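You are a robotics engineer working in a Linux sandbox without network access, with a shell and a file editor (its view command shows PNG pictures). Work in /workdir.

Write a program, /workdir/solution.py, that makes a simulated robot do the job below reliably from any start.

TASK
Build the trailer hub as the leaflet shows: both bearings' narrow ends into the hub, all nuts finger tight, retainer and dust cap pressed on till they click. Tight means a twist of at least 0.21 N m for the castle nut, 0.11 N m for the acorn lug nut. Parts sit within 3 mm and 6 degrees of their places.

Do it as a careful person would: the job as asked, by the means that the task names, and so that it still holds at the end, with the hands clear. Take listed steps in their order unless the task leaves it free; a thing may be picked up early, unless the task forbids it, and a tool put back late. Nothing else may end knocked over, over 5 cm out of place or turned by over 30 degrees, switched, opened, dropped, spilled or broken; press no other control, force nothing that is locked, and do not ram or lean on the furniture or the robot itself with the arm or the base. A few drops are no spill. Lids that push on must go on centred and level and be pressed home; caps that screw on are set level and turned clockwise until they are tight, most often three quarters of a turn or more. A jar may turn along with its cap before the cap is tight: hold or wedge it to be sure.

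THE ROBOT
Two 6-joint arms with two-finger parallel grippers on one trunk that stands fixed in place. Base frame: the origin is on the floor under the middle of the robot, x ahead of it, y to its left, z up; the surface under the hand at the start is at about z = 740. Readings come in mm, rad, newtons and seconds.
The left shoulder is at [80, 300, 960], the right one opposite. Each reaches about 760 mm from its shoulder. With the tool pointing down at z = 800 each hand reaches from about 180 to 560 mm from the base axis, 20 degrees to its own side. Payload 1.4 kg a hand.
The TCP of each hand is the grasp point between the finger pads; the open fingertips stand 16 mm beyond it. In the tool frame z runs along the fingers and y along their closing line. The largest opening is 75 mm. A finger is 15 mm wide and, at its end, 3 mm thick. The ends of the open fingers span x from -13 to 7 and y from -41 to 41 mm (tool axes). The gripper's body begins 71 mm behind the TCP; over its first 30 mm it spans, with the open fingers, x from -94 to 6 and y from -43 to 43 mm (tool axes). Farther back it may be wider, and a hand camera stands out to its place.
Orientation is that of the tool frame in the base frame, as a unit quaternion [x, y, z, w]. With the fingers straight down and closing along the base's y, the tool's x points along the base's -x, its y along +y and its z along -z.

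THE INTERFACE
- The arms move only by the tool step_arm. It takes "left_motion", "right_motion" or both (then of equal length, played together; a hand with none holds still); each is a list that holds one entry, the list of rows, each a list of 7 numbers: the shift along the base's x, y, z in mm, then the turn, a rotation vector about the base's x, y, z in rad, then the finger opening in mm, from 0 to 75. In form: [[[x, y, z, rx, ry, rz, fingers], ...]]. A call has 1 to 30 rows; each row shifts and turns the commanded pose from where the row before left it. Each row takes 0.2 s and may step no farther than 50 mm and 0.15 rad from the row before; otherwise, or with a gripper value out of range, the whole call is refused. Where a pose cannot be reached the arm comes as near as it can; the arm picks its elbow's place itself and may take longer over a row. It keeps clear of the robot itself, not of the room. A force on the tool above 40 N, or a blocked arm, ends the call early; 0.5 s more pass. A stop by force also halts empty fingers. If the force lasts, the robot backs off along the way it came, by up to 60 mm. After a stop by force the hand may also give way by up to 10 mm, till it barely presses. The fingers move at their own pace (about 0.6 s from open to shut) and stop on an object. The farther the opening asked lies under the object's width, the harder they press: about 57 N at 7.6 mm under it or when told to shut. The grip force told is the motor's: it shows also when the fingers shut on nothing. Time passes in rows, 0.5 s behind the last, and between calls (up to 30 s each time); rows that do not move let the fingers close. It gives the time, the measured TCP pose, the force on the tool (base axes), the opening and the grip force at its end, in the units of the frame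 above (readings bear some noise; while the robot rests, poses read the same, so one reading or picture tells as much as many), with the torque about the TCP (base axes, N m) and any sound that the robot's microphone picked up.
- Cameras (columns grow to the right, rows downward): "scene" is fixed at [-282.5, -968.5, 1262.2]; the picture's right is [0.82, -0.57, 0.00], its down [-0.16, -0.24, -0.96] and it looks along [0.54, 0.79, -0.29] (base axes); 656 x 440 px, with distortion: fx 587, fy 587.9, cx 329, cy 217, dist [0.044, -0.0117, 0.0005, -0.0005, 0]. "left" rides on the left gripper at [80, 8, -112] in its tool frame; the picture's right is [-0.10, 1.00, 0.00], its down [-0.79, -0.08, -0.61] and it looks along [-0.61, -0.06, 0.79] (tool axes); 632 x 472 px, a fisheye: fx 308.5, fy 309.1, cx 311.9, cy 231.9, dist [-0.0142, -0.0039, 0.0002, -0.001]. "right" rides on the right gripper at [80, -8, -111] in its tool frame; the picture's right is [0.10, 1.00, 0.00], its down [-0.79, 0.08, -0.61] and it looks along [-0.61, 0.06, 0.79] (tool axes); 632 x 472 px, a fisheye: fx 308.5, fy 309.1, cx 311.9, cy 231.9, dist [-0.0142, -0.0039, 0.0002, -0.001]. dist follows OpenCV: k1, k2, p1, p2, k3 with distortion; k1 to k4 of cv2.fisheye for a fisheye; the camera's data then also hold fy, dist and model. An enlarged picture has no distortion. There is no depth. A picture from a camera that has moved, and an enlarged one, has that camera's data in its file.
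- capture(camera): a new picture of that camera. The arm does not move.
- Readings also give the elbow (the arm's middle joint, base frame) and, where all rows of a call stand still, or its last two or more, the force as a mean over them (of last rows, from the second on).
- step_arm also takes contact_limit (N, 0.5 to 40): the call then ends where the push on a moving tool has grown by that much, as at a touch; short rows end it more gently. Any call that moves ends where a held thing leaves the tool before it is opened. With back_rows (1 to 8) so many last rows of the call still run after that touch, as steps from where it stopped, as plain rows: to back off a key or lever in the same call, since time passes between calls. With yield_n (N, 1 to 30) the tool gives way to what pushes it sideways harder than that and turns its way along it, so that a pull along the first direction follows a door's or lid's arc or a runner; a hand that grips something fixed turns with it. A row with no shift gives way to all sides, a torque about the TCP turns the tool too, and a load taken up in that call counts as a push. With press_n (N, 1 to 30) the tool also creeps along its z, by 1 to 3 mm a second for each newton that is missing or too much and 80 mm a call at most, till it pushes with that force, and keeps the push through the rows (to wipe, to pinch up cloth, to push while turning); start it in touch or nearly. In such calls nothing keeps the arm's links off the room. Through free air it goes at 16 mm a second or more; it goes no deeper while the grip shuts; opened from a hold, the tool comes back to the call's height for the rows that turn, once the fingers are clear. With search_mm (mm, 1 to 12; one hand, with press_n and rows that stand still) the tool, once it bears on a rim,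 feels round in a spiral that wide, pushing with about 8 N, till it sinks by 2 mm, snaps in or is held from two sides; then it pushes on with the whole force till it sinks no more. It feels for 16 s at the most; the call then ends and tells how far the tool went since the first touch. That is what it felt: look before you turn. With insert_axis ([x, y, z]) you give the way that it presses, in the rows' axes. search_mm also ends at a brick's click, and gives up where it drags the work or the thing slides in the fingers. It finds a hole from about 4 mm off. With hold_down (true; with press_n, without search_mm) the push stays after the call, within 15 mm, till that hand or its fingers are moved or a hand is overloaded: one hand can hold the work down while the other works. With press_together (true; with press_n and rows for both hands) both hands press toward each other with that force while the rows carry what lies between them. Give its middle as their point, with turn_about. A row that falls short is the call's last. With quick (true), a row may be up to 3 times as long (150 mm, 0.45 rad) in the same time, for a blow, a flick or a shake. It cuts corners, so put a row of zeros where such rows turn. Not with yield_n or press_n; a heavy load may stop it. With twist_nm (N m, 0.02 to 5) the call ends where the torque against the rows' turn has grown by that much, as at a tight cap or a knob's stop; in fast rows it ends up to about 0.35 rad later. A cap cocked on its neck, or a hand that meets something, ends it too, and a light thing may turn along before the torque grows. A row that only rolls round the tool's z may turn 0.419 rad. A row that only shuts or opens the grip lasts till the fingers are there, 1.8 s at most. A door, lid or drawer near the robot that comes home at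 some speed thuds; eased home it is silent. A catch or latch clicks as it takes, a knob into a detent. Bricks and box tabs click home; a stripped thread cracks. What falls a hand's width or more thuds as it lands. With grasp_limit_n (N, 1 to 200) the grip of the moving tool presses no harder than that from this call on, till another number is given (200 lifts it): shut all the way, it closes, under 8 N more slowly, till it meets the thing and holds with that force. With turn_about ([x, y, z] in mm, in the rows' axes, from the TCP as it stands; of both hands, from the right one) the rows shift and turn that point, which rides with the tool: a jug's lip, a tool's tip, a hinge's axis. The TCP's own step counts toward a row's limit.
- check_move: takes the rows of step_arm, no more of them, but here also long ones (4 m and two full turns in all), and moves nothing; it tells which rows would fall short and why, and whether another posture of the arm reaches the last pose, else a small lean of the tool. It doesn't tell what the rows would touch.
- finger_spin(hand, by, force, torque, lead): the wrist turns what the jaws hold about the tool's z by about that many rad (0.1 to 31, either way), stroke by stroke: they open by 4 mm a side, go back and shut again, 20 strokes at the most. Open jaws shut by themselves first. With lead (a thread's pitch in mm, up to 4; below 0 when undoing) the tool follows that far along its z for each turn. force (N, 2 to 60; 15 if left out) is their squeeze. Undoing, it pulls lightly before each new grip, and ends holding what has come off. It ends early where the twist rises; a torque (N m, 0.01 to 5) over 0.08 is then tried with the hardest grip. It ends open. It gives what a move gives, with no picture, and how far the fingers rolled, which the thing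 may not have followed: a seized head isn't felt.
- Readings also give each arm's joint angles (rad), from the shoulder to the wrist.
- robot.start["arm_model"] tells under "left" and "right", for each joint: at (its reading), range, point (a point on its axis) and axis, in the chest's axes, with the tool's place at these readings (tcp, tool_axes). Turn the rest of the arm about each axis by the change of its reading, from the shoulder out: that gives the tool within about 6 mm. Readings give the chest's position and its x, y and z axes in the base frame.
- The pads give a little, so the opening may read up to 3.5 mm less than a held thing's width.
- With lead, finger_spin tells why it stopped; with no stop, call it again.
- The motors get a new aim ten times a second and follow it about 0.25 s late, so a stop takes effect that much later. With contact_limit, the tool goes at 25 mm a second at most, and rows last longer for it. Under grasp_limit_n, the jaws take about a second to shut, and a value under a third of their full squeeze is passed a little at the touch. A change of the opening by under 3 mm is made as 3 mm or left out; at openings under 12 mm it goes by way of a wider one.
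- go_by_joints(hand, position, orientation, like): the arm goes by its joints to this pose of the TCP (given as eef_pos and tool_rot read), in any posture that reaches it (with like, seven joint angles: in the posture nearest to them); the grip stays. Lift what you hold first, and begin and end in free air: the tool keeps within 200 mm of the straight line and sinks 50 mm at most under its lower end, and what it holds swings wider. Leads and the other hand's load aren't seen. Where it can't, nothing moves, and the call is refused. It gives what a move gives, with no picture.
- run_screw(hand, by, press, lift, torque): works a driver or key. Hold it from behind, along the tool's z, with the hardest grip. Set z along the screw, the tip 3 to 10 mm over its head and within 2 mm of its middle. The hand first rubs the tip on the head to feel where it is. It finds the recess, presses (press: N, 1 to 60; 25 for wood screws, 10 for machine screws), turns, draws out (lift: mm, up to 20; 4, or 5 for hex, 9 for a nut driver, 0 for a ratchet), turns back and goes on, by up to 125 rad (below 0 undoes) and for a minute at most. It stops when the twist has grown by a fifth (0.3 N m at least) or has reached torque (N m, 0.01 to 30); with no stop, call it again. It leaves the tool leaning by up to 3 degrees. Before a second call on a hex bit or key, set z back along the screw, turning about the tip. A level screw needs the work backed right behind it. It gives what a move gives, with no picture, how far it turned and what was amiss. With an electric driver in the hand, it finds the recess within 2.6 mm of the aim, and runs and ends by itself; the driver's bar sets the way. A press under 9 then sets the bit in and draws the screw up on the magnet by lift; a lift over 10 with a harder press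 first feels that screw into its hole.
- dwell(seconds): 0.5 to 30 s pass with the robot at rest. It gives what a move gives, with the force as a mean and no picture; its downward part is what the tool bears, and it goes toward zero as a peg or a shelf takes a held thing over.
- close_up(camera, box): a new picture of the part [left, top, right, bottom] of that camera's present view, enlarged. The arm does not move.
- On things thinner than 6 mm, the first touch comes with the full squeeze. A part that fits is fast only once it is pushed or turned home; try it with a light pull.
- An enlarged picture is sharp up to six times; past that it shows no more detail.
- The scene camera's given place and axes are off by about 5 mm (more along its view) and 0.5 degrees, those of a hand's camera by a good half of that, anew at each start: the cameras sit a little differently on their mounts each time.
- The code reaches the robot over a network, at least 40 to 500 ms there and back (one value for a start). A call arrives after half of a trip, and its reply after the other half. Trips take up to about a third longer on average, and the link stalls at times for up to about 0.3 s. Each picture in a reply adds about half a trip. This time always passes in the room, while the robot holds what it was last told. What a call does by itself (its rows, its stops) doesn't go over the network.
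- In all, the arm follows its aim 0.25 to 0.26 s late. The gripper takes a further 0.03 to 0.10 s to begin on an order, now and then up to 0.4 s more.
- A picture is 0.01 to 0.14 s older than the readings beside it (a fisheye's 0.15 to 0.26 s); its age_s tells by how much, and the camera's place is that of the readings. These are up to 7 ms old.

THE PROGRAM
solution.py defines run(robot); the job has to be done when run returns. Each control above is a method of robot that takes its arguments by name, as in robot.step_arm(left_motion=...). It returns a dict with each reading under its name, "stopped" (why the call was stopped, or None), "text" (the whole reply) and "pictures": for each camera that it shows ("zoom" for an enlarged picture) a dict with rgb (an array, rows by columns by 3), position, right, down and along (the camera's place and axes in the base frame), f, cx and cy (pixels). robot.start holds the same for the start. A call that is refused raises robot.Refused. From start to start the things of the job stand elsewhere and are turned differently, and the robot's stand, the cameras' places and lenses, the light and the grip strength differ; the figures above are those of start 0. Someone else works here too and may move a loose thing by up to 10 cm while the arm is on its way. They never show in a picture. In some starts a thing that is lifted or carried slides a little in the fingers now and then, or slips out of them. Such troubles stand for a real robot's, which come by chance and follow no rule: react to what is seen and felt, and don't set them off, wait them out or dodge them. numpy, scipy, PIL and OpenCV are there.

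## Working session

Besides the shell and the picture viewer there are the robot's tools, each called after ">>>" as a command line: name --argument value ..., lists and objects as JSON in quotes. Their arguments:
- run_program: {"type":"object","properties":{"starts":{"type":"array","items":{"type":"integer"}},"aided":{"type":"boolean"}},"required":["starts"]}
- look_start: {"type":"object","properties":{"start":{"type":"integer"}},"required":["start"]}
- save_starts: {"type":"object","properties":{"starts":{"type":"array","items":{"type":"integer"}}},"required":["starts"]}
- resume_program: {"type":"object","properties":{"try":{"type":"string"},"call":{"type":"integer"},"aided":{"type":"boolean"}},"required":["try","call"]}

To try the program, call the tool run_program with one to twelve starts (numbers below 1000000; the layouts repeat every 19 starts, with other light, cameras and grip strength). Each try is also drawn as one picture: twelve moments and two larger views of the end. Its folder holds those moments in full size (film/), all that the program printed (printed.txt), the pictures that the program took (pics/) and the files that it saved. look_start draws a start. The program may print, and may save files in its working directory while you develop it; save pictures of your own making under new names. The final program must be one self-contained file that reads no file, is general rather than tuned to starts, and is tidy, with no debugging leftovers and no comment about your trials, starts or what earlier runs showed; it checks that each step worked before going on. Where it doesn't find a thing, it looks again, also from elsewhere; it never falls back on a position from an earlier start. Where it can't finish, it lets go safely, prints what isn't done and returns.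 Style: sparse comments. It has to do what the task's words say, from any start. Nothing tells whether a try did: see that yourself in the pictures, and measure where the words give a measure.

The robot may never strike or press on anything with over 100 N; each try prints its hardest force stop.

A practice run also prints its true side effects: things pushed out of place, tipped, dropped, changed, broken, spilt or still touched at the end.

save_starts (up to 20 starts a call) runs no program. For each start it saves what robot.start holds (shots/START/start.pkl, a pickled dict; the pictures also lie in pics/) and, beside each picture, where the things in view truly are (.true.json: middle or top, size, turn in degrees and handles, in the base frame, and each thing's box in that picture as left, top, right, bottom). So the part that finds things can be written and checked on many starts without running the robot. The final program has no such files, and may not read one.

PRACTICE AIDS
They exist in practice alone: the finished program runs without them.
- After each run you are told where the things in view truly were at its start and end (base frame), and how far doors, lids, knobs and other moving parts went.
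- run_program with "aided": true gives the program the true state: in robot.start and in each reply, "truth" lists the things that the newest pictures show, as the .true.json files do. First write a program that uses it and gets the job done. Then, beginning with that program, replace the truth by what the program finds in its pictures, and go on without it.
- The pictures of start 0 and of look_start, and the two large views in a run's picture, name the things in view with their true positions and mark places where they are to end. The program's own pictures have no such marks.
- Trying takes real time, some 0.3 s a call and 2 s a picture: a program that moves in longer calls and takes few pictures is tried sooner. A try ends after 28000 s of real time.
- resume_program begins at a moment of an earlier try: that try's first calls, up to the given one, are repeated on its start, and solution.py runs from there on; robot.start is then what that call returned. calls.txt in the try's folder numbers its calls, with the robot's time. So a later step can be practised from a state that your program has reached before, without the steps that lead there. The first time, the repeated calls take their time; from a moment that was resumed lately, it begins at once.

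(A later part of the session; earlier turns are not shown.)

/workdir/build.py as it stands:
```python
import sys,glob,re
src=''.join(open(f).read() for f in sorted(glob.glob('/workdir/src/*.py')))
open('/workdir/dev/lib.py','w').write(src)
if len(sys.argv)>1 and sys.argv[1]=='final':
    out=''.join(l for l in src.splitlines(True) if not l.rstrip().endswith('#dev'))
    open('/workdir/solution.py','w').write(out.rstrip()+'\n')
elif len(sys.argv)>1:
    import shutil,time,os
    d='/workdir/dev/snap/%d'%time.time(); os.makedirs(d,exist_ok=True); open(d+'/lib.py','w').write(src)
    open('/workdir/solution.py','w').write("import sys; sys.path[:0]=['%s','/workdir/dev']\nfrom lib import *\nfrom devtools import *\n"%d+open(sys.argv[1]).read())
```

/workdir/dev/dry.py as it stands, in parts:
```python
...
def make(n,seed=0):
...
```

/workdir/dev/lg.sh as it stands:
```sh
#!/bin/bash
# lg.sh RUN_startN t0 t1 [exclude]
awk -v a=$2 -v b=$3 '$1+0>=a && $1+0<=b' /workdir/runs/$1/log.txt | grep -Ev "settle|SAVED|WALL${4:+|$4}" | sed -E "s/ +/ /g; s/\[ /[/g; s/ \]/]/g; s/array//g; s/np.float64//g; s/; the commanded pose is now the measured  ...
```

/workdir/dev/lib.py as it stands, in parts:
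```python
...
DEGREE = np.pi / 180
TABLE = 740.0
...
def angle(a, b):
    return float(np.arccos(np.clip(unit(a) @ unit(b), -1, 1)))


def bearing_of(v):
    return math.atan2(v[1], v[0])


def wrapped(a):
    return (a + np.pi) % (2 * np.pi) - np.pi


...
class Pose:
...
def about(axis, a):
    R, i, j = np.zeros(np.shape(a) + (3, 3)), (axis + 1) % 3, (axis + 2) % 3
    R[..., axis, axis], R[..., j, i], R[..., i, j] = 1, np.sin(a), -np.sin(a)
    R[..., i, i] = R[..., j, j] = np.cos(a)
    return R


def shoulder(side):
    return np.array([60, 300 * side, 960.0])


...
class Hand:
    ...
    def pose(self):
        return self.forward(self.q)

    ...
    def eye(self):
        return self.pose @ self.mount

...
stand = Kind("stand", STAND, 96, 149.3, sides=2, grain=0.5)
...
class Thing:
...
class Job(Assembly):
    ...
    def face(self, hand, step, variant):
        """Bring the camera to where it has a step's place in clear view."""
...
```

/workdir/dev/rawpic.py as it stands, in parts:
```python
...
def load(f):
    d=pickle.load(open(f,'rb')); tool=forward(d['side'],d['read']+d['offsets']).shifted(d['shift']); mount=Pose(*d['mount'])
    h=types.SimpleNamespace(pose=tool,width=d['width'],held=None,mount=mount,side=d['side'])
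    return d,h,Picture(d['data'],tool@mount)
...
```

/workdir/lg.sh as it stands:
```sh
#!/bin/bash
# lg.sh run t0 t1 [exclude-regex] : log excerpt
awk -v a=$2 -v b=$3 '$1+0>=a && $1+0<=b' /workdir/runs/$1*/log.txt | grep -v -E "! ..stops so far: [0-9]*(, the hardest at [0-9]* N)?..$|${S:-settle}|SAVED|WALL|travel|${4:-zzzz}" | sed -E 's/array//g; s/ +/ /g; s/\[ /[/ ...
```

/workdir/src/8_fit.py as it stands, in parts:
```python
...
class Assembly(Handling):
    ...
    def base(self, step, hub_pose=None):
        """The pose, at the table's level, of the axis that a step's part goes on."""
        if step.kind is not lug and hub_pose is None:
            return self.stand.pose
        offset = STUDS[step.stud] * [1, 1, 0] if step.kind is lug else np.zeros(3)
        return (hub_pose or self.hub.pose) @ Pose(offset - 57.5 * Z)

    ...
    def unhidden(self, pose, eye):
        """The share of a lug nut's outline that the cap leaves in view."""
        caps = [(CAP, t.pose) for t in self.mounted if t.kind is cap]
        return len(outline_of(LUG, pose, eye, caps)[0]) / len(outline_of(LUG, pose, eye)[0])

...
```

```bash
cd /workdir; cat > dev/t_face.py <<'E'
import dry,devtools,sys,time
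from dry import *
devtools.D.on=False
for xy in ((550,150),(500,150),(400,250)):
  B=make(9); B.things=[]; B.stand=Thing(stand,Pose([*xy,TABLE])); B.board=None; st=B.steps[8]
  near=bearing_of(shoulder(1)-B.stand.pose.p); hand=B.left
  for a in (-144,-72,0,144,170):
    B.hub=Thing(hub,Pose(B.stand.pose@(57.5*Z),about(2,near+(a-72*st.stud)*DEGREE)))
    B.mounted=[B.hub,Thing(cap,B.stand.pose@Pose(128.5*Z))]
    out=[]
    for v in range(4):
        t=time.process_time()
        try:
            B.face(hand,st,v); e=hand.eye.p-B.base(st)@(120*Z)
            out.append('d%d sl%d b%d u%.2f %.1fs'%(np.linalg.norm(e),angle(e,Z)/DEGREE,wrapped(bearing_of(e)-near)/DEGREE,B.unhidden(B.base(st)@Pose(st.seat*Z),hand.eye.p),time.process_time()-t))
        except Trouble as e: out.append(str(e))
    print(xy,a,' | '.join(out))
E
cd dev; python3 t_face.py
```

```text
(550, 150) -144 d203 sl44 b-3 u1.00 0.0s | d223 sl42 b-22 u1.00 0.0s | d205 sl44 b0 u1.00 0.1s | d203 sl44 b-3 u1.00 0.0s
(550, 150) -72 d211 sl39 b15 u1.00 0.0s | d177 sl35 b-20 u1.00 0.0s | d222 sl42 b47 u1.00 0.0s | d212 sl34 b16 u1.00 0.0s
(550, 150) 0 d172 sl32 b0 u1.00 0.0s | d200 sl35 b-42 u1.00 0.0s | d176 sl34 b43 u1.00 0.0s | d201 sl23 b0 u1.00 0.0s
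(550, 150) 144 d228 sl43 b4 u1.00 0.0s | d229 sl44 b0 u1.00 0.1s | d226 sl43 b9 u1.00 0.0s | d228 sl43 b4 u1.00 0.0s
(550, 150) 170 d280 sl43 b22 u0.92 0.2s | d231 sl49 b-43 u0.90 0.1s | d230 sl48 b27 u1.00 0.0s | d280 sl43 b23 u0.93 0.2s
(500, 150) -144 d203 sl44 b-3 u1.00 0.0s | d223 sl42 b-22 u1.00 0.0s | d204 sl44 b1 u1.00 0.1s | d203 sl36 b9 u0.97 0.0s
(500, 150) -72 d211 sl39 b15 u1.00 0.0s | d177 sl35 b-20 u1.00 0.0s | d222 sl42 b48 u1.00 0.0s | d212 sl29 b18 u1.00 0.0s
(500, 150) 0 d172 sl32 b0 u1.00 0.0s | d200 sl35 b-42 u1.00 0.0s | d176 sl34 b43 u1.00 0.0s | d201 sl23 b0 u1.00 0.0s
(500, 150) 144 d228 sl43 b4 u1.00 0.0s | d229 sl44 b0 u1.00 0.2s | d223 sl42 b22 u1.00 0.0s | d203 sl36 b-9 u0.96 0.0s
(500, 150) 170 d204 sl40 b20 u0.95 0.1s | d205 sl45 b-42 u0.91 0.0s | d229 sl44 b26 u1.00 0.0s | d204 sl40 b20 u0.95 0.0s
(400, 250) -144 d203 sl44 b-3 u1.00 0.0s | d223 sl42 b-21 u1.00 0.0s | d204 sl44 b1 u1.00 0.1s | d203 sl36 b10 u0.95 0.0s
(400, 250) -72 d212 sl39 b16 u1.00 0.0s | d177 sl35 b-18 u1.00 0.0s | d222 sl42 b49 u1.00 0.0s | d213 sl29 b20 u1.00 0.0s
(400, 250) 0 d172 sl32 b0 u1.00 0.0s | d200 sl35 b-42 u1.00 0.0s | d176 sl34 b43 u1.00 0.0s | d201 sl23 b0 u1.00 0.0s
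(400, 250) 144 d228 sl44 b4 u1.00 0.0s | d204 sl44 b-72 u1.00 0.1s | d223 sl42 b21 u1.00 0.0s | d203 sl36 b-10 u0.95 0.0s
(400, 250) 170 d204 sl40 b20 u0.95 0.1s | d205 sl45 b-42 u0.92 0.0s | d229 sl44 b26 u1.00 0.0s | d202 sl31 b7 u0.96 0.0s
```

```bash
cd /workdir; python3 build.py dev/x18.py; cp -r src bak/src_059; for d in runs/058_*; do case $d in *142|*150|*133) ;; *) rm -rf $d/raw $d/pics $d/film $d/tr;; esac; done; du -sh runs
```

```text
3.0G	runs
```

>>> run_program --starts '[153,158,159,161,164,165,166,168,169,172,180,199]' --aided true

```text
start 153: the program ran to its end; ended at 2642 s after 1446 calls; force stops 0; side effects: none; picture: runs/059_start153/film.png
truly, at the start (base frame, mm): hub grease seal middle [620.0, -264.0, 751.0], turned -6.0 degrees; tapered hub bearing middle [619.0, 162.0, 747.0], turned -76.0 degrees; alloy wheel hub middle [520.0, 395.0, 777.0], turned 10.0 degrees; tapered hub bearing middle [428.0, -222.0, 757.0], turned -80.0 degrees; spindle washer middle [514.0, -218.0, 759.0], turned -80.0 degrees; castle nut middle [396.0, 245.0, 748.0], turned -160.0 degrees; nut retainer middle [336.0, 168.0, 747.0], turned -77.0 degrees; hub dust cap middle [359.0, 431.0, 758.0], turned -142.0 degrees; acorn lug nut middle [609.0, 16.0, 750.0], turned -82.0 degrees; acorn lug nut middle [299.0, -101.0, 750.0], turned -171.0 degrees; acorn lug nut middle [428.0, 178.0, 750.0], turned 2.0 degrees; acorn lug nut middle [335.0, 65.0, 750.0], turned 42.0 degrees; acorn lug nut middle [649.0, -147.0, 750.0], turned 145.0 degrees; hub parts board middle [490.0, -136.0, 749.0], turned -80.0 degrees; leaflet middle [787.0, 252.0, 873.0], turned -89.0 degrees
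truly, at the end (base frame, mm): alloy wheel hub middle [501.0, 151.0, 834.0], turned -1.0 degrees; hub dust cap middle [500.0, 151.0, 885.0], turned 169.0 degrees; acorn lug nut middle [555.0, 168.0, 866.0], turned 8.0 degrees; acorn lug nut middle [466.0, 105.0, 866.0], turned 150.0 degrees; acorn lug nut middle [501.0, 208.0, 866.0], turned -137.0 degrees; acorn lug nut middle [446.0, 169.0, 866.0], turned 96.0 degrees; acorn lug nut middle [533.0, 104.0, 866.0], turned -144.0 degrees
DONE troubles 1 cpu 118 min 87

start 158: the program ran to its end; ended at 2535 s after 1192 calls; force stops 0; side effects: none; picture: runs/059_start158/film.png
truly, at the start (base frame, mm): hub grease seal middle [565.0, -181.0, 750.0], turned -1.0 degrees; tapered hub bearing middle [425.0, -31.0, 757.0], turned 97.0 degrees; alloy wheel hub middle [516.0, 407.0, 777.0], turned -84.0 degrees; tapered hub bearing middle [368.0, -85.0, 757.0], turned -104.0 degrees; spindle washer middle [448.0, -116.0, 759.0], turned -104.0 degrees; castle nut middle [309.0, 294.0, 748.0], turned 5.0 degrees; nut retainer middle [563.0, 272.0, 747.0], turned -95.0 degrees; hub dust cap middle [295.0, 384.0, 758.0], turned -32.0 degrees; acorn lug nut middle [380.0, 323.0, 755.0], turned -99.0 degrees; acorn lug nut middle [276.0, -135.0, 750.0], turned 104.0 degrees; acorn lug nut middle [574.0, -44.0, 759.0], turned -126.0 degrees; acorn lug nut middle [579.0, 209.0, 750.0], turned 30.0 degrees; acorn lug nut middle [572.0, 103.0, 750.0], turned -111.0 degrees; hub parts board middle [459.0, -31.0, 749.0], turned -104.0 degrees; leaflet middle [766.0, 227.0, 873.0], turned -95.0 degrees
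truly, at the end (base frame, mm): alloy wheel hub middle [449.0, 250.0, 834.0], turned 157.0 degrees; hub dust cap middle [450.0, 250.0, 885.0], turned -92.0 degrees; acorn lug nut middle [499.0, 280.0, 866.0], turned -8.0 degrees; acorn lug nut middle [428.0, 197.0, 866.0], turned 149.0 degrees; acorn lug nut middle [437.0, 306.0, 866.0], turned 19.0 degrees; acorn lug nut middle [393.0, 255.0, 866.0], turned 141.0 degrees; acorn lug nut middle [493.0, 213.0, 866.0], turned 26.0 degrees
DONE troubles 2 cpu 133 min 81

start 159: the program ran to its end; ended at 2618 s after 1330 calls; force stops 0; side effects: none; picture: runs/059_start159/film.png
truly, at the start (base frame, mm): hub grease seal middle [328.0, -123.0, 745.0], turned 7.0 degrees; tapered hub bearing middle [449.0, 101.0, 747.0], turned -31.0 degrees; alloy wheel hub middle [543.0, 440.0, 777.0], turned 35.0 degrees; tapered hub bearing middle [400.0, -130.0, 757.0], turned -90.0 degrees; spindle washer middle [485.0, -140.0, 759.0], turned -90.0 degrees; castle nut middle [317.0, 200.0, 748.0], turned -179.0 degrees; nut retainer middle [427.0, 219.0, 753.0], turned -138.0 degrees; hub dust cap middle [365.0, 492.0, 758.0], turned 164.0 degrees; acorn lug nut middle [601.0, 236.0, 750.0], turned -97.0 degrees; acorn lug nut middle [445.0, -44.0, 760.0], turned 170.0 degrees; acorn lug nut middle [515.0, 86.0, 750.0], turned 90.0 degrees; acorn lug nut middle [388.0, 154.0, 750.0], turned -117.0 degrees; acorn lug nut middle [481.0, -246.0, 750.0], turned 158.0 degrees; hub parts board middle [475.0, -55.0, 749.0], turned -90.0 degrees; leaflet middle [791.0, 115.0, 873.0], turned -100.0 degrees
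truly, at the end (base frame, mm): alloy wheel hub middle [500.0, 200.0, 834.0], turned 0.0 degrees; hub dust cap middle [500.0, 200.0, 885.0], turned -1.0 degrees; acorn lug nut middle [500.0, 257.0, 866.0], turned 12.0 degrees; acorn lug nut middle [554.0, 218.0, 866.0], turned 5.0 degrees; acorn lug nut middle [445.0, 218.0, 866.0], turned 166.0 degrees; acorn lug nut middle [466.0, 154.0, 866.0], turned 134.0 degrees; acorn lug nut middle [533.0, 154.0, 866.0], turned 136.0 degrees
DONE troubles 9 cpu 139 min 86

start 161: the program ran to its end; ended at 2981 s after 1721 calls; force stops 0; side effects: none; picture: runs/059_start161/film.png
truly, at the start (base frame, mm): hub grease seal middle [484.0, -97.0, 755.0], turned 73.0 degrees; tapered hub bearing middle [360.0, 23.0, 747.0], turned 165.0 degrees; alloy wheel hub middle [570.0, 272.0, 777.0], turned -132.0 degrees; tapered hub bearing middle [457.0, -170.0, 757.0], turned -92.0 degrees; spindle washer middle [542.0, -182.0, 759.0], turned -92.0 degrees; castle nut middle [390.0, -290.0, 748.0], turned -36.0 degrees; nut retainer middle [679.0, -275.0, 747.0], turned -16.0 degrees; hub dust cap middle [372.0, 270.0, 758.0], turned -11.0 degrees; acorn lug nut middle [576.0, -55.0, 760.0], turned -17.0 degrees; acorn lug nut middle [675.0, 19.0, 750.0], turned -161.0 degrees; acorn lug nut middle [395.0, -133.0, 750.0], turned -35.0 degrees; acorn lug nut middle [345.0, -89.0, 750.0], turned -159.0 degrees; acorn lug nut middle [390.0, -209.0, 750.0], turned 67.0 degrees; hub parts board middle [534.0, -97.0, 749.0], turned -92.0 degrees
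truly, at the end (base frame, mm): alloy wheel hub middle [549.0, 150.0, 834.0], turned -111.0 degrees; hub dust cap middle [549.0, 151.0, 885.0], turned -128.0 degrees; acorn lug nut middle [603.0, 131.0, 866.0], turned 118.0 degrees; acorn lug nut middle [546.0, 94.0, 866.0], turned 174.0 degrees; acorn lug nut middle [585.0, 195.0, 866.0], turned 147.0 degrees; acorn lug nut middle [518.0, 199.0, 866.0], turned 38.0 degrees; acorn lug nut middle [494.0, 136.0, 866.0], turned 162.0 degrees
DONE troubles 8 cpu 150 min 108

start 164: the program ran to its end; ended at 2172 s after 1198 calls; force stops 0; side effects: none; picture: runs/059_start164/film.png
truly, at the start (base frame, mm): hub grease seal middle [327.0, -33.0, 745.0], turned 176.0 degrees; tapered hub bearing middle [437.0, 161.0, 756.0], turned 7.0 degrees; alloy wheel hub middle [521.0, 452.0, 777.0], turned -180.0 degrees; tapered hub bearing middle [441.0, -176.0, 757.0], turned -82.0 degrees; spindle washer middle [527.0, -175.0, 759.0], turned -82.0 degrees; castle nut middle [510.0, 340.0, 748.0], turned -118.0 degrees; nut retainer middle [345.0, 163.0, 747.0], turned -42.0 degrees; hub dust cap middle [340.0, 251.0, 758.0], turned 121.0 degrees; acorn lug nut middle [595.0, -62.0, 760.0], turned -146.0 degrees; acorn lug nut middle [444.0, -112.0, 760.0], turned 173.0 degrees; acorn lug nut middle [552.0, 56.0, 756.0], turned 8.0 degrees; acorn lug nut middle [503.0, 138.0, 760.0], turned -119.0 degrees; acorn lug nut middle [558.0, 202.0, 759.0], turned -65.0 degrees; hub parts board middle [506.0, -92.0, 749.0], turned -82.0 degrees; leaflet middle [782.0, 93.0, 873.0], turned -96.0 degrees
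truly, at the end (base frame, mm): alloy wheel hub middle [499.0, 201.0, 834.0], turned 142.0 degrees; hub dust cap middle [500.0, 201.0, 885.0], turned 129.0 degrees; acorn lug nut middle [465.0, 155.0, 866.0], turned 140.0 degrees; acorn lug nut middle [446.0, 220.0, 866.0], turned -5.0 degrees; acorn lug nut middle [532.0, 153.0, 866.0], turned 60.0 degrees; acorn lug nut middle [555.0, 217.0, 866.0], turned 12.0 degrees; acorn lug nut middle [501.0, 258.0, 866.0], turned -51.0 degrees
DONE troubles 1 cpu 118 min 70

start 165: the program ran to its end; ended at 2424 s after 1237 calls; force stops 0; side effects: none; picture: runs/059_start165/film.png
truly, at the start (base frame, mm): hub grease seal middle [319.0, -98.0, 755.0], turned 77.0 degrees; tapered hub bearing middle [319.0, 70.0, 747.0], turned 19.0 degrees; alloy wheel hub middle [444.0, 377.0, 777.0], turned -81.0 degrees; tapered hub bearing middle [350.0, -230.0, 757.0], turned -90.0 degrees; spindle washer middle [435.0, -240.0, 759.0], turned -90.0 degrees; castle nut middle [252.0, -121.0, 748.0], turned 132.0 degrees; nut retainer middle [584.0, -333.0, 747.0], turned -139.0 degrees; hub dust cap middle [268.0, 250.0, 758.0], turned -173.0 degrees; acorn lug nut middle [253.0, -204.0, 750.0], turned -37.0 degrees; acorn lug nut middle [478.0, 156.0, 760.0], turned -151.0 degrees; acorn lug nut middle [284.0, -8.0, 750.0], turned 124.0 degrees; acorn lug nut middle [567.0, -44.0, 750.0], turned 93.0 degrees; acorn lug nut middle [575.0, -109.0, 750.0], turned -152.0 degrees; hub parts board middle [425.0, -155.0, 749.0], turned -90.0 degrees; leaflet middle [756.0, 85.0, 873.0], turned -79.0 degrees
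truly, at the end (base frame, mm): alloy wheel hub middle [449.0, 99.0, 834.0], turned -151.0 degrees; hub dust cap middle [450.0, 100.0, 885.0], turned 175.0 degrees; acorn lug nut middle [457.0, 156.0, 866.0], turned 111.0 degrees; acorn lug nut middle [411.0, 58.0, 866.0], turned -53.0 degrees; acorn lug nut middle [398.0, 124.0, 866.0], turned -100.0 degrees; acorn lug nut middle [477.0, 49.0, 866.0], turned 128.0 degrees; acorn lug nut middle [506.0, 110.0, 866.0], turned 48.0 degrees
DONE troubles 6 cpu 131 min 78

start 166: the program ran to its end; ended at 1987 s after 1116 calls; force stops 0; side effects: none; picture: runs/059_start166/film.png
truly, at the start (base frame, mm): hub grease seal middle [584.0, -35.0, 745.0], turned 173.0 degrees; tapered hub bearing middle [304.0, 184.0, 747.0], turned -179.0 degrees; alloy wheel hub middle [506.0, 394.0, 777.0], turned 158.0 degrees; tapered hub bearing middle [350.0, -180.0, 757.0], turned -90.0 degrees; spindle washer middle [435.0, -190.0, 759.0], turned -90.0 degrees; castle nut middle [487.0, -283.0, 748.0], turned 48.0 degrees; nut retainer middle [270.0, 80.0, 747.0], turned -151.0 degrees; hub dust cap middle [326.0, 287.0, 758.0], turned 91.0 degrees; acorn lug nut middle [532.0, 134.0, 750.0], turned 79.0 degrees; acorn lug nut middle [569.0, 138.0, 750.0], turned -11.0 degrees; acorn lug nut middle [452.0, -46.0, 760.0], turned 85.0 degrees; acorn lug nut middle [371.0, 46.0, 750.0], turned -158.0 degrees; acorn lug nut middle [244.0, -203.0, 750.0], turned 114.0 degrees; hub parts board middle [425.0, -105.0, 749.0], turned -90.0 degrees; leaflet middle [761.0, 214.0, 873.0], turned -90.0 degrees
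truly, at the end (base frame, mm): alloy wheel hub middle [450.0, 151.0, 834.0], turned 142.0 degrees; hub dust cap middle [450.0, 151.0, 885.0], turned 49.0 degrees; acorn lug nut middle [397.0, 170.0, 866.0], turned -161.0 degrees; acorn lug nut middle [453.0, 208.0, 866.0], turned -24.0 degrees; acorn lug nut middle [482.0, 103.0, 866.0], turned 142.0 degrees; acorn lug nut middle [415.0, 106.0, 866.0], turned 162.0 degrees; acorn lug nut middle [505.0, 166.0, 866.0], turned 30.0 degrees
DONE troubles 0 cpu 119 min 67

start 168: the program ran to its end; ended at 2211 s after 1241 calls; force stops 0; side effects: none; picture: runs/059_start168/film.png
truly, at the start (base frame, mm): hub grease seal middle [351.0, -28.0, 754.0], turned -163.0 degrees; tapered hub bearing middle [329.0, -135.0, 747.0], turned 85.0 degrees; alloy wheel hub middle [389.0, 182.0, 777.0], turned -123.0 degrees; tapered hub bearing middle [400.0, -180.0, 757.0], turned -90.0 degrees; spindle washer middle [485.0, -190.0, 759.0], turned -90.0 degrees; castle nut middle [483.0, -272.0, 748.0], turned 169.0 degrees; nut retainer middle [553.0, -214.0, 757.0], turned -93.0 degrees; hub dust cap middle [514.0, 337.0, 758.0], turned 164.0 degrees; acorn lug nut middle [638.0, 32.0, 750.0], turned 22.0 degrees; acorn lug nut middle [621.0, -160.0, 750.0], turned 91.0 degrees; acorn lug nut middle [519.0, -52.0, 760.0], turned -65.0 degrees; acorn lug nut middle [442.0, -100.0, 760.0], turned -54.0 degrees; acorn lug nut middle [408.0, 11.0, 760.0], turned -80.0 degrees; hub parts board middle [475.0, -105.0, 749.0], turned -90.0 degrees; leaflet middle [781.0, 81.0, 873.0], turned -89.0 degrees
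truly, at the end (base frame, mm): alloy wheel hub middle [499.0, 149.0, 834.0], turned -152.0 degrees; hub dust cap middle [500.0, 150.0, 885.0], turned 143.0 degrees; acorn lug nut middle [448.0, 174.0, 866.0], turned -1.0 degrees; acorn lug nut middle [527.0, 100.0, 866.0], turned 141.0 degrees; acorn lug nut middle [460.0, 108.0, 866.0], turned 139.0 degrees; acorn lug nut middle [556.0, 160.0, 866.0], turned -20.0 degrees; acorn lug nut middle [507.0, 206.0, 866.0], turned 1.0 degrees
DONE troubles 1 cpu 133 min 75

start 169: the program ran to its end; ended at 2128 s after 1168 calls; force stops 0; side effects: none; picture: runs/059_start169/film.png
truly, at the start (base frame, mm): hub grease seal middle [307.0, -19.0, 745.0], turned -37.0 degrees; tapered hub bearing middle [562.0, 115.0, 753.0], turned 150.0 degrees; alloy wheel hub middle [398.0, 406.0, 777.0], turned 104.0 degrees; tapered hub bearing middle [417.0, -163.0, 757.0], turned -91.0 degrees; spindle washer middle [502.0, -175.0, 759.0], turned -91.0 degrees; castle nut middle [585.0, 313.0, 748.0], turned -121.0 degrees; nut retainer middle [344.0, 128.0, 747.0], turned 96.0 degrees; hub dust cap middle [360.0, 237.0, 758.0], turned -31.0 degrees; acorn lug nut middle [555.0, -91.0, 760.0], turned -167.0 degrees; acorn lug nut middle [569.0, 192.0, 755.0], turned 85.0 degrees; acorn lug nut middle [618.0, 239.0, 750.0], turned -24.0 degrees; acorn lug nut middle [348.0, -99.0, 750.0], turned -97.0 degrees; acorn lug nut middle [539.0, -23.0, 760.0], turned 76.0 degrees; hub parts board middle [494.0, -90.0, 749.0], turned -91.0 degrees; leaflet middle [818.0, 177.0, 873.0], turned -82.0 degrees
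truly, at the end (base frame, mm): alloy wheel hub middle [501.0, 201.0, 834.0], turned 64.0 degrees; hub dust cap middle [500.0, 200.0, 885.0], turned -117.0 degrees; acorn lug nut middle [461.0, 159.0, 866.0], turned 134.0 degrees; acorn lug nut middle [557.0, 210.0, 866.0], turned 64.0 degrees; acorn lug nut middle [449.0, 225.0, 866.0], turned -34.0 degrees; acorn lug nut middle [508.0, 257.0, 866.0], turned 2.0 degrees; acorn lug nut middle [527.0, 150.0, 866.0], turned 144.0 degrees
DONE troubles 1 cpu 102 min 70

start 172: the program ran to its end; ended at 2311 s after 1349 calls; force stops 0; side effects: none; picture: runs/059_start172/film.png
truly, at the start (base frame, mm): hub grease seal middle [620.0, -264.0, 751.0], turned -6.0 degrees; tapered hub bearing middle [619.0, 162.0, 747.0], turned -76.0 degrees; alloy wheel hub middle [520.0, 395.0, 777.0], turned 10.0 degrees; tapered hub bearing middle [428.0, -222.0, 757.0], turned -80.0 degrees; spindle washer middle [514.0, -218.0, 759.0], turned -80.0 degrees; castle nut middle [396.0, 245.0, 748.0], turned -160.0 degrees; nut retainer middle [336.0, 168.0, 747.0], turned -77.0 degrees; hub dust cap middle [359.0, 431.0, 758.0], turned -142.0 degrees; acorn lug nut middle [609.0, 16.0, 750.0], turned -82.0 degrees; acorn lug nut middle [299.0, -101.0, 750.0], turned -171.0 degrees; acorn lug nut middle [428.0, 178.0, 750.0], turned 2.0 degrees; acorn lug nut middle [335.0, 65.0, 750.0], turned 42.0 degrees; acorn lug nut middle [649.0, -147.0, 750.0], turned 145.0 degrees; hub parts board middle [490.0, -136.0, 749.0], turned -80.0 degrees; leaflet middle [787.0, 252.0, 873.0], turned -89.0 degrees
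truly, at the end (base frame, mm): alloy wheel hub middle [501.0, 150.0, 834.0], turned -5.0 degrees; hub dust cap middle [500.0, 150.0, 885.0], turned 179.0 degrees; acorn lug nut middle [556.0, 162.0, 866.0], turned 12.0 degrees; acorn lug nut middle [462.0, 107.0, 866.0], turned 139.0 degrees; acorn lug nut middle [506.0, 207.0, 866.0], turned -132.0 degrees; acorn lug nut middle [448.0, 173.0, 866.0], turned 5.0 degrees; acorn lug nut middle [529.0, 101.0, 866.0], turned -139.0 degrees
DONE troubles 3 cpu 121 min 76

start 180: the program ran to its end; ended at 4769 s after 2504 calls; force stops 0; side effects: none; picture: runs/059_start180/film.png
truly, at the start (base frame, mm): hub grease seal middle [484.0, -97.0, 755.0], turned 73.0 degrees; tapered hub bearing middle [360.0, 23.0, 747.0], turned 165.0 degrees; alloy wheel hub middle [570.0, 272.0, 777.0], turned -132.0 degrees; tapered hub bearing middle [457.0, -170.0, 757.0], turned -92.0 degrees; spindle washer middle [542.0, -182.0, 759.0], turned -92.0 degrees; castle nut middle [390.0, -290.0, 748.0], turned -36.0 degrees; nut retainer middle [679.0, -275.0, 747.0], turned -16.0 degrees; hub dust cap middle [372.0, 270.0, 758.0], turned -11.0 degrees; acorn lug nut middle [576.0, -55.0, 760.0], turned -17.0 degrees; acorn lug nut middle [675.0, 19.0, 750.0], turned -161.0 degrees; acorn lug nut middle [395.0, -133.0, 750.0], turned -35.0 degrees; acorn lug nut middle [345.0, -89.0, 750.0], turned -159.0 degrees; acorn lug nut middle [390.0, -209.0, 750.0], turned 67.0 degrees; hub parts board middle [534.0, -97.0, 749.0], turned -92.0 degrees
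truly, at the end (base frame, mm): hub grease seal middle [550.0, 150.0, 801.0], turned -109.0 degrees; tapered hub bearing middle [550.0, 150.0, 814.0], turned -179.0 degrees; alloy wheel hub middle [600.0, 296.0, 787.0], turned -59.0 degrees; tapered hub bearing middle [457.0, -170.0, 757.0], turned -92.0 degrees; spindle washer middle [542.0, -182.0, 759.0], turned -92.0 degrees; castle nut middle [390.0, -290.0, 748.0], turned -36.0 degrees; nut retainer middle [679.0, -275.0, 747.0], turned -16.0 degrees; hub dust cap middle [372.0, 270.0, 758.0], turned -11.0 degrees; acorn lug nut middle [576.0, -55.0, 760.0], turned -17.0 degrees; acorn lug nut middle [483.0, -17.0, 760.0], turned -123.0 degrees; acorn lug nut middle [395.0, -133.0, 750.0], turned -35.0 degrees; acorn lug nut middle [345.0, -89.0, 750.0], turned -159.0 degrees; acorn lug nut middle [390.0, -209.0, 750.0], turned 67.0 degrees; hub parts board middle [534.0, -97.0, 749.0], turned -92.0 degrees; leaflet middle [843.0, 186.0, 873.0], turned -84.0 degrees
END Abort('wall') 2 troubles 7 min 150

start 199: the program ran to its end; ended at 1270 s after 747 calls; force stops 0; side effects: none; picture: runs/059_start199/film.png
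truly, at the start (base frame, mm): hub grease seal middle [484.0, -97.0, 755.0], turned 73.0 degrees; tapered hub bearing middle [360.0, 23.0, 747.0], turned 165.0 degrees; alloy wheel hub middle [570.0, 272.0, 777.0], turned -132.0 degrees; tapered hub bearing middle [457.0, -170.0, 757.0], turned -92.0 degrees; spindle washer middle [542.0, -182.0, 759.0], turned -92.0 degrees; castle nut middle [390.0, -290.0, 748.0], turned -36.0 degrees; nut retainer middle [679.0, -275.0, 747.0], turned -16.0 degrees; hub dust cap middle [372.0, 270.0, 758.0], turned -11.0 degrees; acorn lug nut middle [576.0, -55.0, 760.0], turned -17.0 degrees; acorn lug nut middle [675.0, 19.0, 750.0], turned -161.0 degrees; acorn lug nut middle [395.0, -133.0, 750.0], turned -35.0 degrees; acorn lug nut middle [345.0, -89.0, 750.0], turned -159.0 degrees; acorn lug nut middle [390.0, -209.0, 750.0], turned 67.0 degrees; hub parts board middle [534.0, -97.0, 749.0], turned -92.0 degrees
truly, at the end (base frame, mm): alloy wheel hub middle [550.0, 150.0, 834.0], turned -136.0 degrees; tapered hub bearing middle [550.0, 150.0, 864.0], turned -68.0 degrees; spindle washer middle [550.0, 149.0, 872.0], turned -28.0 degrees; castle nut middle [550.0, 150.0, 882.0], turned 11.0 degrees; nut retainer middle [550.0, 150.0, 885.0], turned 56.0 degrees; hub dust cap middle [435.0, 322.0, 758.0], turned -71.0 degrees; acorn lug nut middle [576.0, -55.0, 760.0], turned -17.0 degrees; acorn lug nut middle [481.0, -36.0, 760.0], turned -124.0 degrees; acorn lug nut middle [395.0, -133.0, 750.0], turned -35.0 degrees; acorn lug nut middle [345.0, -89.0, 750.0], turned -159.0 degrees; acorn lug nut middle [390.0, -209.0, 750.0], turned 67.0 degrees; leaflet middle [843.0, 186.0, 873.0], turned -84.0 degrees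; hub parts board middle [534.0, -97.0, 749.0], turned -92.0 degrees
END Abort('trouble12') 7 troubles 12 min 30
```

```bash
cd /workdir; grep TROUBLE runs/059_*/log.txt | grep -v -e import | sed -e 's/runs.059_start//; s/log.txt://; s/; the commanded pose is now the measured one//; s/TROUBLE//' -e "s/'fit', //; s/'//g" | cut -c1-190
```

```text
153/ 576.2  outer bearing 0 Trouble(held badly) [put_on, bring_on]
158/ 505.7  hub 0 Trouble(stopped in row 7 (left hand): the held thing left the tool) [put_on, fetch, take, pick_up, withdraw, line, follow, send]
158/ 542.0  hub 1 Trouble(stopped in row 7 (left hand): the held thing left the tool) [put_on, fetch, take, pick_up, withdraw, line, follow, send]
159/1561.7  lug nut 0 Trouble(cannot get a grip on the lug nut) [run_down, screw, regrip]
159/1602.1  lug nut 1 Trouble(cannot get a grip on the lug nut) [run_down, screw, regrip]
159/1661.2  lug nut 2 Trouble(cannot get a grip on the lug nut) [run_down, screw, regrip]
159/1696.0  lug nut 3 Trouble(cannot get a grip on the lug nut) [run_down, screw, regrip]
159/1737.0  lug nut 4 Trouble(cannot get a grip on the lug nut) [run_down, screw, regrip]
159/1815.0  lug nut 5 Trouble(cannot get a grip on the lug nut) [run_down, screw, regrip]
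159/1907.8  dust cap 0 Trouble(the dust cap has not clicked) [click_in]
159/1929.1  dust cap 1 Trouble(the dust cap has not clicked) [click_in]
159/1959.5  lug nut 0 Missing(cannot find the lug nut) [put_on, fetch, take, take_bearings, glimpse, see]
161/ 688.9  castle nut 0 Trouble(cannot make out the castle nut) [put_on, bring_on, enter, feel]
161/ 977.6  dust cap 0 Trouble(stopped in row 21 (left hand): the held thing left the tool) [put_on, bring_on, enter, sink, wriggle, follow, send]
161/1753.1  lug nut 0 Trouble(cannot get a grip on the lug nut) [run_down, screw, regrip]
161/1772.3  lug nut 1 Trouble(cannot get a grip on the lug nut) [run_down, screw, regrip]
161/1836.5  lug nut 2 Trouble(cannot get a grip on the lug nut) [run_down, screw, regrip]
161/1908.9  dust cap 0 Trouble(the dust cap sits askew) [click_in, judge]
161/2401.3  lug nut 0 Trouble(cannot make out the lug nut) [put_on, bring_on, enter, feel]
161/2795.9  lug nut 1 Trouble(the lug nut does not come tight) [run_down, screw]
164/1859.7  lug nut 0 Missing(cannot find the lug nut) [put_on, fetch, shift, restage, put, see]
165/ 313.2  inner bearing 0 Trouble(stopped in row 6 (left hand): the held thing left the tool) [put_on, fetch, take, pick_up, withdraw, line, follow, send]
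165/ 424.6  hub 0 Trouble(stopped in row 3 (left hand): the arm was blocked) [put_on, clear_round_spindle, shift, restage, put, line, follow, send]
165/ 445.8  hub 1 Missing(cannot find the lug nut) [recover, set_down, put, see]
165/ 525.6  outer bearing 0 Trouble(stopped in row 6 (left hand): the held thing left the tool) [put_on, fetch, take, pick_up, withdraw, line, follow, send]
165/ 755.2  castle nut 0 Trouble(stopped in row 19 (left hand): the held thing left the tool) [put_on, bring_on, enter, sink, wriggle, follow, send]
165/1793.7  lug nut 0 Trouble(stopped in row 6 (right hand): the held thing left the tool) [put_on, fetch, shift, restage, take, pick_up, withdraw, line, follow, send]
168/ 594.7  castle nut 0 Trouble(stopped in row 6 (left hand): the held thing left the tool) [put_on, fetch, take, pick_up, withdraw, line, follow, send]
169/1505.2  lug nut 0 Trouble(cannot get a grip on the lug nut) [run_down, screw, regrip]
172/ 475.1  hub 0 Trouble(the hub has caught) [put_on, bring_on]
172/ 705.1  castle nut 0 Trouble(stopped in row 18 (left hand): the held thing left the tool) [put_on, bring_on, enter, sink, wriggle, follow, send]
172/1744.0  lug nut 0 Missing(cannot find the lug nut) [put_on, fetch, take, take_bearings, glimpse, see]
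180/ 384.0  hub 0 Trouble(stopped in row 7 (left hand): the held thing left the tool) [put_on, bring_on, travel, follow, send]
180/1619.4  hub 1 Trouble(cannot find the hub) [put_on, fetch, candidates]
180/2171.2  hub 2 Trouble(cannot find the hub) [put_on, fetch, candidates]
180/2759.5  hub 3 Trouble(cannot find the hub) [put_on, fetch, candidates]
180/3400.4  hub 4 Trouble(cannot find the hub) [put_on, fetch, candidates]
180/3976.9  hub 5 Trouble(cannot find the hub) [put_on, fetch, candidates]
180/4618.4  hub 6 Trouble(cannot find the hub) [put_on, fetch, candidates]
199/ 733.1  castle nut 0 Trouble(cannot make out the castle nut) [put_on, bring_on, enter, feel]
199/ 766.5  castle nut 1 Trouble(cannot get a grip on the castle nut) [run_down, screw, regrip]
199/1036.2  dust cap 0 Trouble(stopped in row 8 (left hand): the held thing left the tool) [put_on, bring_on, travel, follow, send]
199/1083.8  dust cap 1 Missing(cannot find the dust cap) [put_on, fetch, shift, restage, put, see]
199/1100.0  dust cap 2 Missing(cannot find the dust cap) [put_on, fetch, take, take_bearings, glimpse, see]
199/1157.9  dust cap 3 Trouble(caught on the spindle) [put_on, bring_on]
199/1179.7  dust cap 4 Missing(cannot find the dust cap) [recover, set_down, put, see]
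199/1196.6  dust cap 5 Missing(cannot find the dust cap) [put_on, fetch, take, take_bearings, glimpse, see]
199/1215.2  dust cap 6 Missing(cannot find the dust cap) [put_on, fetch, take, take_bearings, glimpse, see]
199/1233.5  dust cap 7 Missing(cannot find the dust cap) [put_on, fetch, take, take_bearings, glimpse, see]
199/1253.1  dust cap 8 Missing(cannot find the dust cap) [put_on, fetch, take, take_bearings, glimpse, see]
199/1270.1  dust cap 9 Missing(cannot find the dust cap) [put_on, fetch, take, take_bearings, glimpse, see]
```

```bash
cd /workdir; cat dev/v.py | head -20; python3 - <<'E'
import pickle,glob
for run,key,t0,t1 in (('180','wheel hub',370,520),('199','dust cap',1015,1300)):
    for f in sorted(glob.glob('/workdir/runs/059_start%s/raw/*.pkl'%run))[30:260]:
        d=pickle.load(open(f,'rb'))
        if t0<d['t']<t1:
            T=[t for t in d['truth'] or [] if key in t['name']]
            cur=T and (T[0]['centre'],T[0]['yaw'],T[0]['tilt'])
            if T and cur!=globals().get('last'): print(run,f[-7:-4],int(d['t']),cur,T[0]['size']); last=cur
E
dev/lg.sh 059_start199 1020 1200 "settle|WALL|truth|cmp|close in|travel" | cut -c1-150 | head -60
```

```text
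import sys,glob,pickle,cv2,numpy as np
sys.path.insert(0,'/workdir/dev'); import lib,devtools
run=sys.argv[1]; ims=[]
for a in sys.argv[2:]:
    s,t=a.split(':'); lo,hi=(map(float,t.split('-')) if '-' in t else (float(t)-.06,float(t)+.06))
    for f in sorted(glob.glob('/workdir/runs/%s_start%s/raw/*.pkl'%(run,s))):
        d=pickle.load(open(f,'rb'))
        if lo<=d['t']<=hi:
            im=d['data']['rgb'][:,:,::-1].copy(); k=420/max(im.shape[:2]); im=cv2.resize(im,None,fx=k,fy=k,interpolation=cv2.INTER_AREA)
            cv2.putText(im,'%s %.1f %s'%(s,d['t'],f[-7:-4]),(3,14),0,.5,(0,255,255),1); ims.append(im)
        if d['t']>hi+400: break
devtools.sheet(ims[:9],min(3,len(ims)))
180 073 372 ([570.0, 272.0, 777.0], -132.0, 0) [142.0, 143.0, 75.0]
180 075 381 ([559.0, 272.0, 805.0], -132.0, 2) [142.0, 143.0, 75.0]
180 076 391 ([600.0, 296.0, 787.0], -59.0, 45) [142.0, 143.0, 75.0]
199 151 1023 ([372.0, 270.0, 758.0], -11.0, 0) [55.0, 55.0, 36.0]
199 153 1032 ([369.0, 268.0, 797.0], -11.0, 1) [55.0, 55.0, 36.0]
199 154 1047 ([521.0, 251.0, 758.0], 147.0, 180) [55.0, 55.0, 36.0]
199 158 1067 ([521.0, 251.0, 794.0], 148.0, 180) [55.0, 55.0, 36.0]
199 159 1083 ([425.0, 234.0, 758.0], -61.0, 180) [55.0, 55.0, 36.0]
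199 167 1126 ([422.0, 236.0, 796.0], -63.0, 180) [55.0, 55.0, 36.0]
199 168 1133 ([550.0, 153.0, 918.0], -92.0, 179) [55.0, 55.0, 36.0]
199 169 1137 ([550.0, 151.0, 911.0], -93.0, 179) [55.0, 55.0, 36.0]
199 170 1161 ([545.0, 151.0, 939.0], -92.0, 180) [55.0, 55.0, 36.0]
199 171 1179 ([435.0, 322.0, 758.0], -71.0, 180) [55.0, 55.0, 36.0]
1023.1 see dust cap (([-4.38, -5.69, 2.98]), 0.6) 0.79
1025.0 see dust cap (([-0.4 , -2.78, 0.08]), 0.4) 0.77
1029.1 gripping, miss [1.16 0.38 0.43]
1032.9 lifted dust cap w 47.60 25.80
1032.9 feel dust cap [-0.96 0.26 -1.19] [-0.42 -0.07 0.2] 0.66 w 47.60
1036.2 ! ['stopped in row 8 (left hand): the held thing left the tool']
1047.3 fix hub [-4.26 -2.06 -1.26] 0.72
1047.3 found dust cap [523.08 251.47 758.] tilt 180.00 94.08
1047.3 restage dust cap [523.08 251.47 758.] [(12.1, 'left')] rests [5.1 5.31 5.36 5.44 5.5 5.59]
1055.9 see dust cap (([0.67, -8.86, -1.74]), 179.5) 0.46
1058.0 see dust cap (([-3.36, 6.67, 0.53]), 179.2) 0.60
1064.3 gripping, miss [1.27 0.15 -0.2]
1067.9 lifted dust cap w 52.60 26.70
1067.9 feel dust cap [-2.19 0.95 -1.64] [0.52 -1.68 -0.74] 0.44 w 52.60
1083.8 see dust cap (([-8.28, -26.94, -8.53]), 92.0) 0.09
1083.8 TROUBLE dust cap 1 Missing('cannot find the dust cap') ['fit', 'put_on', 'fetch', 'shift', 'restage', 'put', 'see']
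1093.6 fix hub [-3.15 -2.6 -1.54] 0.61
1093.6 found dust cap [429.09 234.84 758.] tilt 0.00 76.48
1100.0 see dust cap (([-1.45, -4.43, 2.87]), 3.4) 0.32
1100.0 TROUBLE dust cap 2 Missing('cannot find the dust cap') ['fit', 'put_on', 'fetch', 'take', 'take_bearings', 'glimpse', 'see']
1110.6 fix hub [-1.78 1.41 0.12] 0.67
1110.6 found dust cap [428.7 230.41 758.] tilt 0.00 74.34
1116.5 see dust cap (([-1.23, 4.65, 2.38]), 1.6) 0.40
1118.6 see dust cap (([-2.7, -1.5, 0.2]), 1.2) 0.41
1122.8 gripping, miss [0.6 -1.14 -0.4]
1126.6 lifted dust cap w 52.60 26.50
1126.6 feel dust cap [-0.35 1.04 -4.1] [0.26 1.06 -0.12] 0.36 w 52.60
1133.1 feel dust cap [-0.01 -0.11 0.54] [0.08 0.4 -0.04] 0.35 w 52.60
1133.1 hub [-0.99 -1.88 -0.57] tilt 0.06 spun -0.20 0.79
1133.1 align [-0.61 2.87 6.55] 1.21
1137.1 feel dust cap [0.14 -0.39 -0.67] [0.81 -0.03 -0.4] 0.33 w 52.60
1137.1 hub [-0.83 -0.98 0.12] tilt 0.12 spun 0.25 0.80
1137.1 align [-0.7 0.1 -0.75] 1.14
1139.1 sink [1.29 -1.47 155.71] [-1.1 0.4 10.5]
1144.0 wriggled [3.9 -3.9 157.05] [3.3 -1.5 4.3]
1145.5 sink [4.74 -5.05 156.55] [2.9 -0.6 3.3]
1150.5 wriggled [5.69 -4.22 156.71] [3.5 -1.4 2.7]
1152.0 sink [5.63 -7.21 156.41] [2.9 0.2 4.3]
1157.0 wriggled [2.63 -2.68 156.77] [3.1 -1.7 3.9]
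1157.9 TROUBLE dust cap 3 Trouble('caught on the spindle') ['fit', 'put_on', 'bring_on']
1161.9 feel dust cap [-0.48 1.22 4.02] [-0.46 1.24 0.26] 0.34 w 52.60
1179.7 see dust cap (([-9.55, 0.18, 0.78]), 1.2) 0.34
1179.7 TROUBLE dust cap 4 Missing('cannot find the dust cap') ['recover', 'set_down', 'put', 'see']
1190.8 fix hub [-1.61 -0.45 -2.34] 0.60
1190.8 found dust cap [436.26 328.97 758.] tilt 0.00 49.95
1196.6 see dust cap (([-1.19, -6.26, 3.93]), 3.2) 0.35
1196.6 TROUBLE dust cap 5 Missing('cannot find the dust cap') ['fit', 'put_on', 'fetch', 'take', 'take_bearings', 'glimpse', 'see']
```

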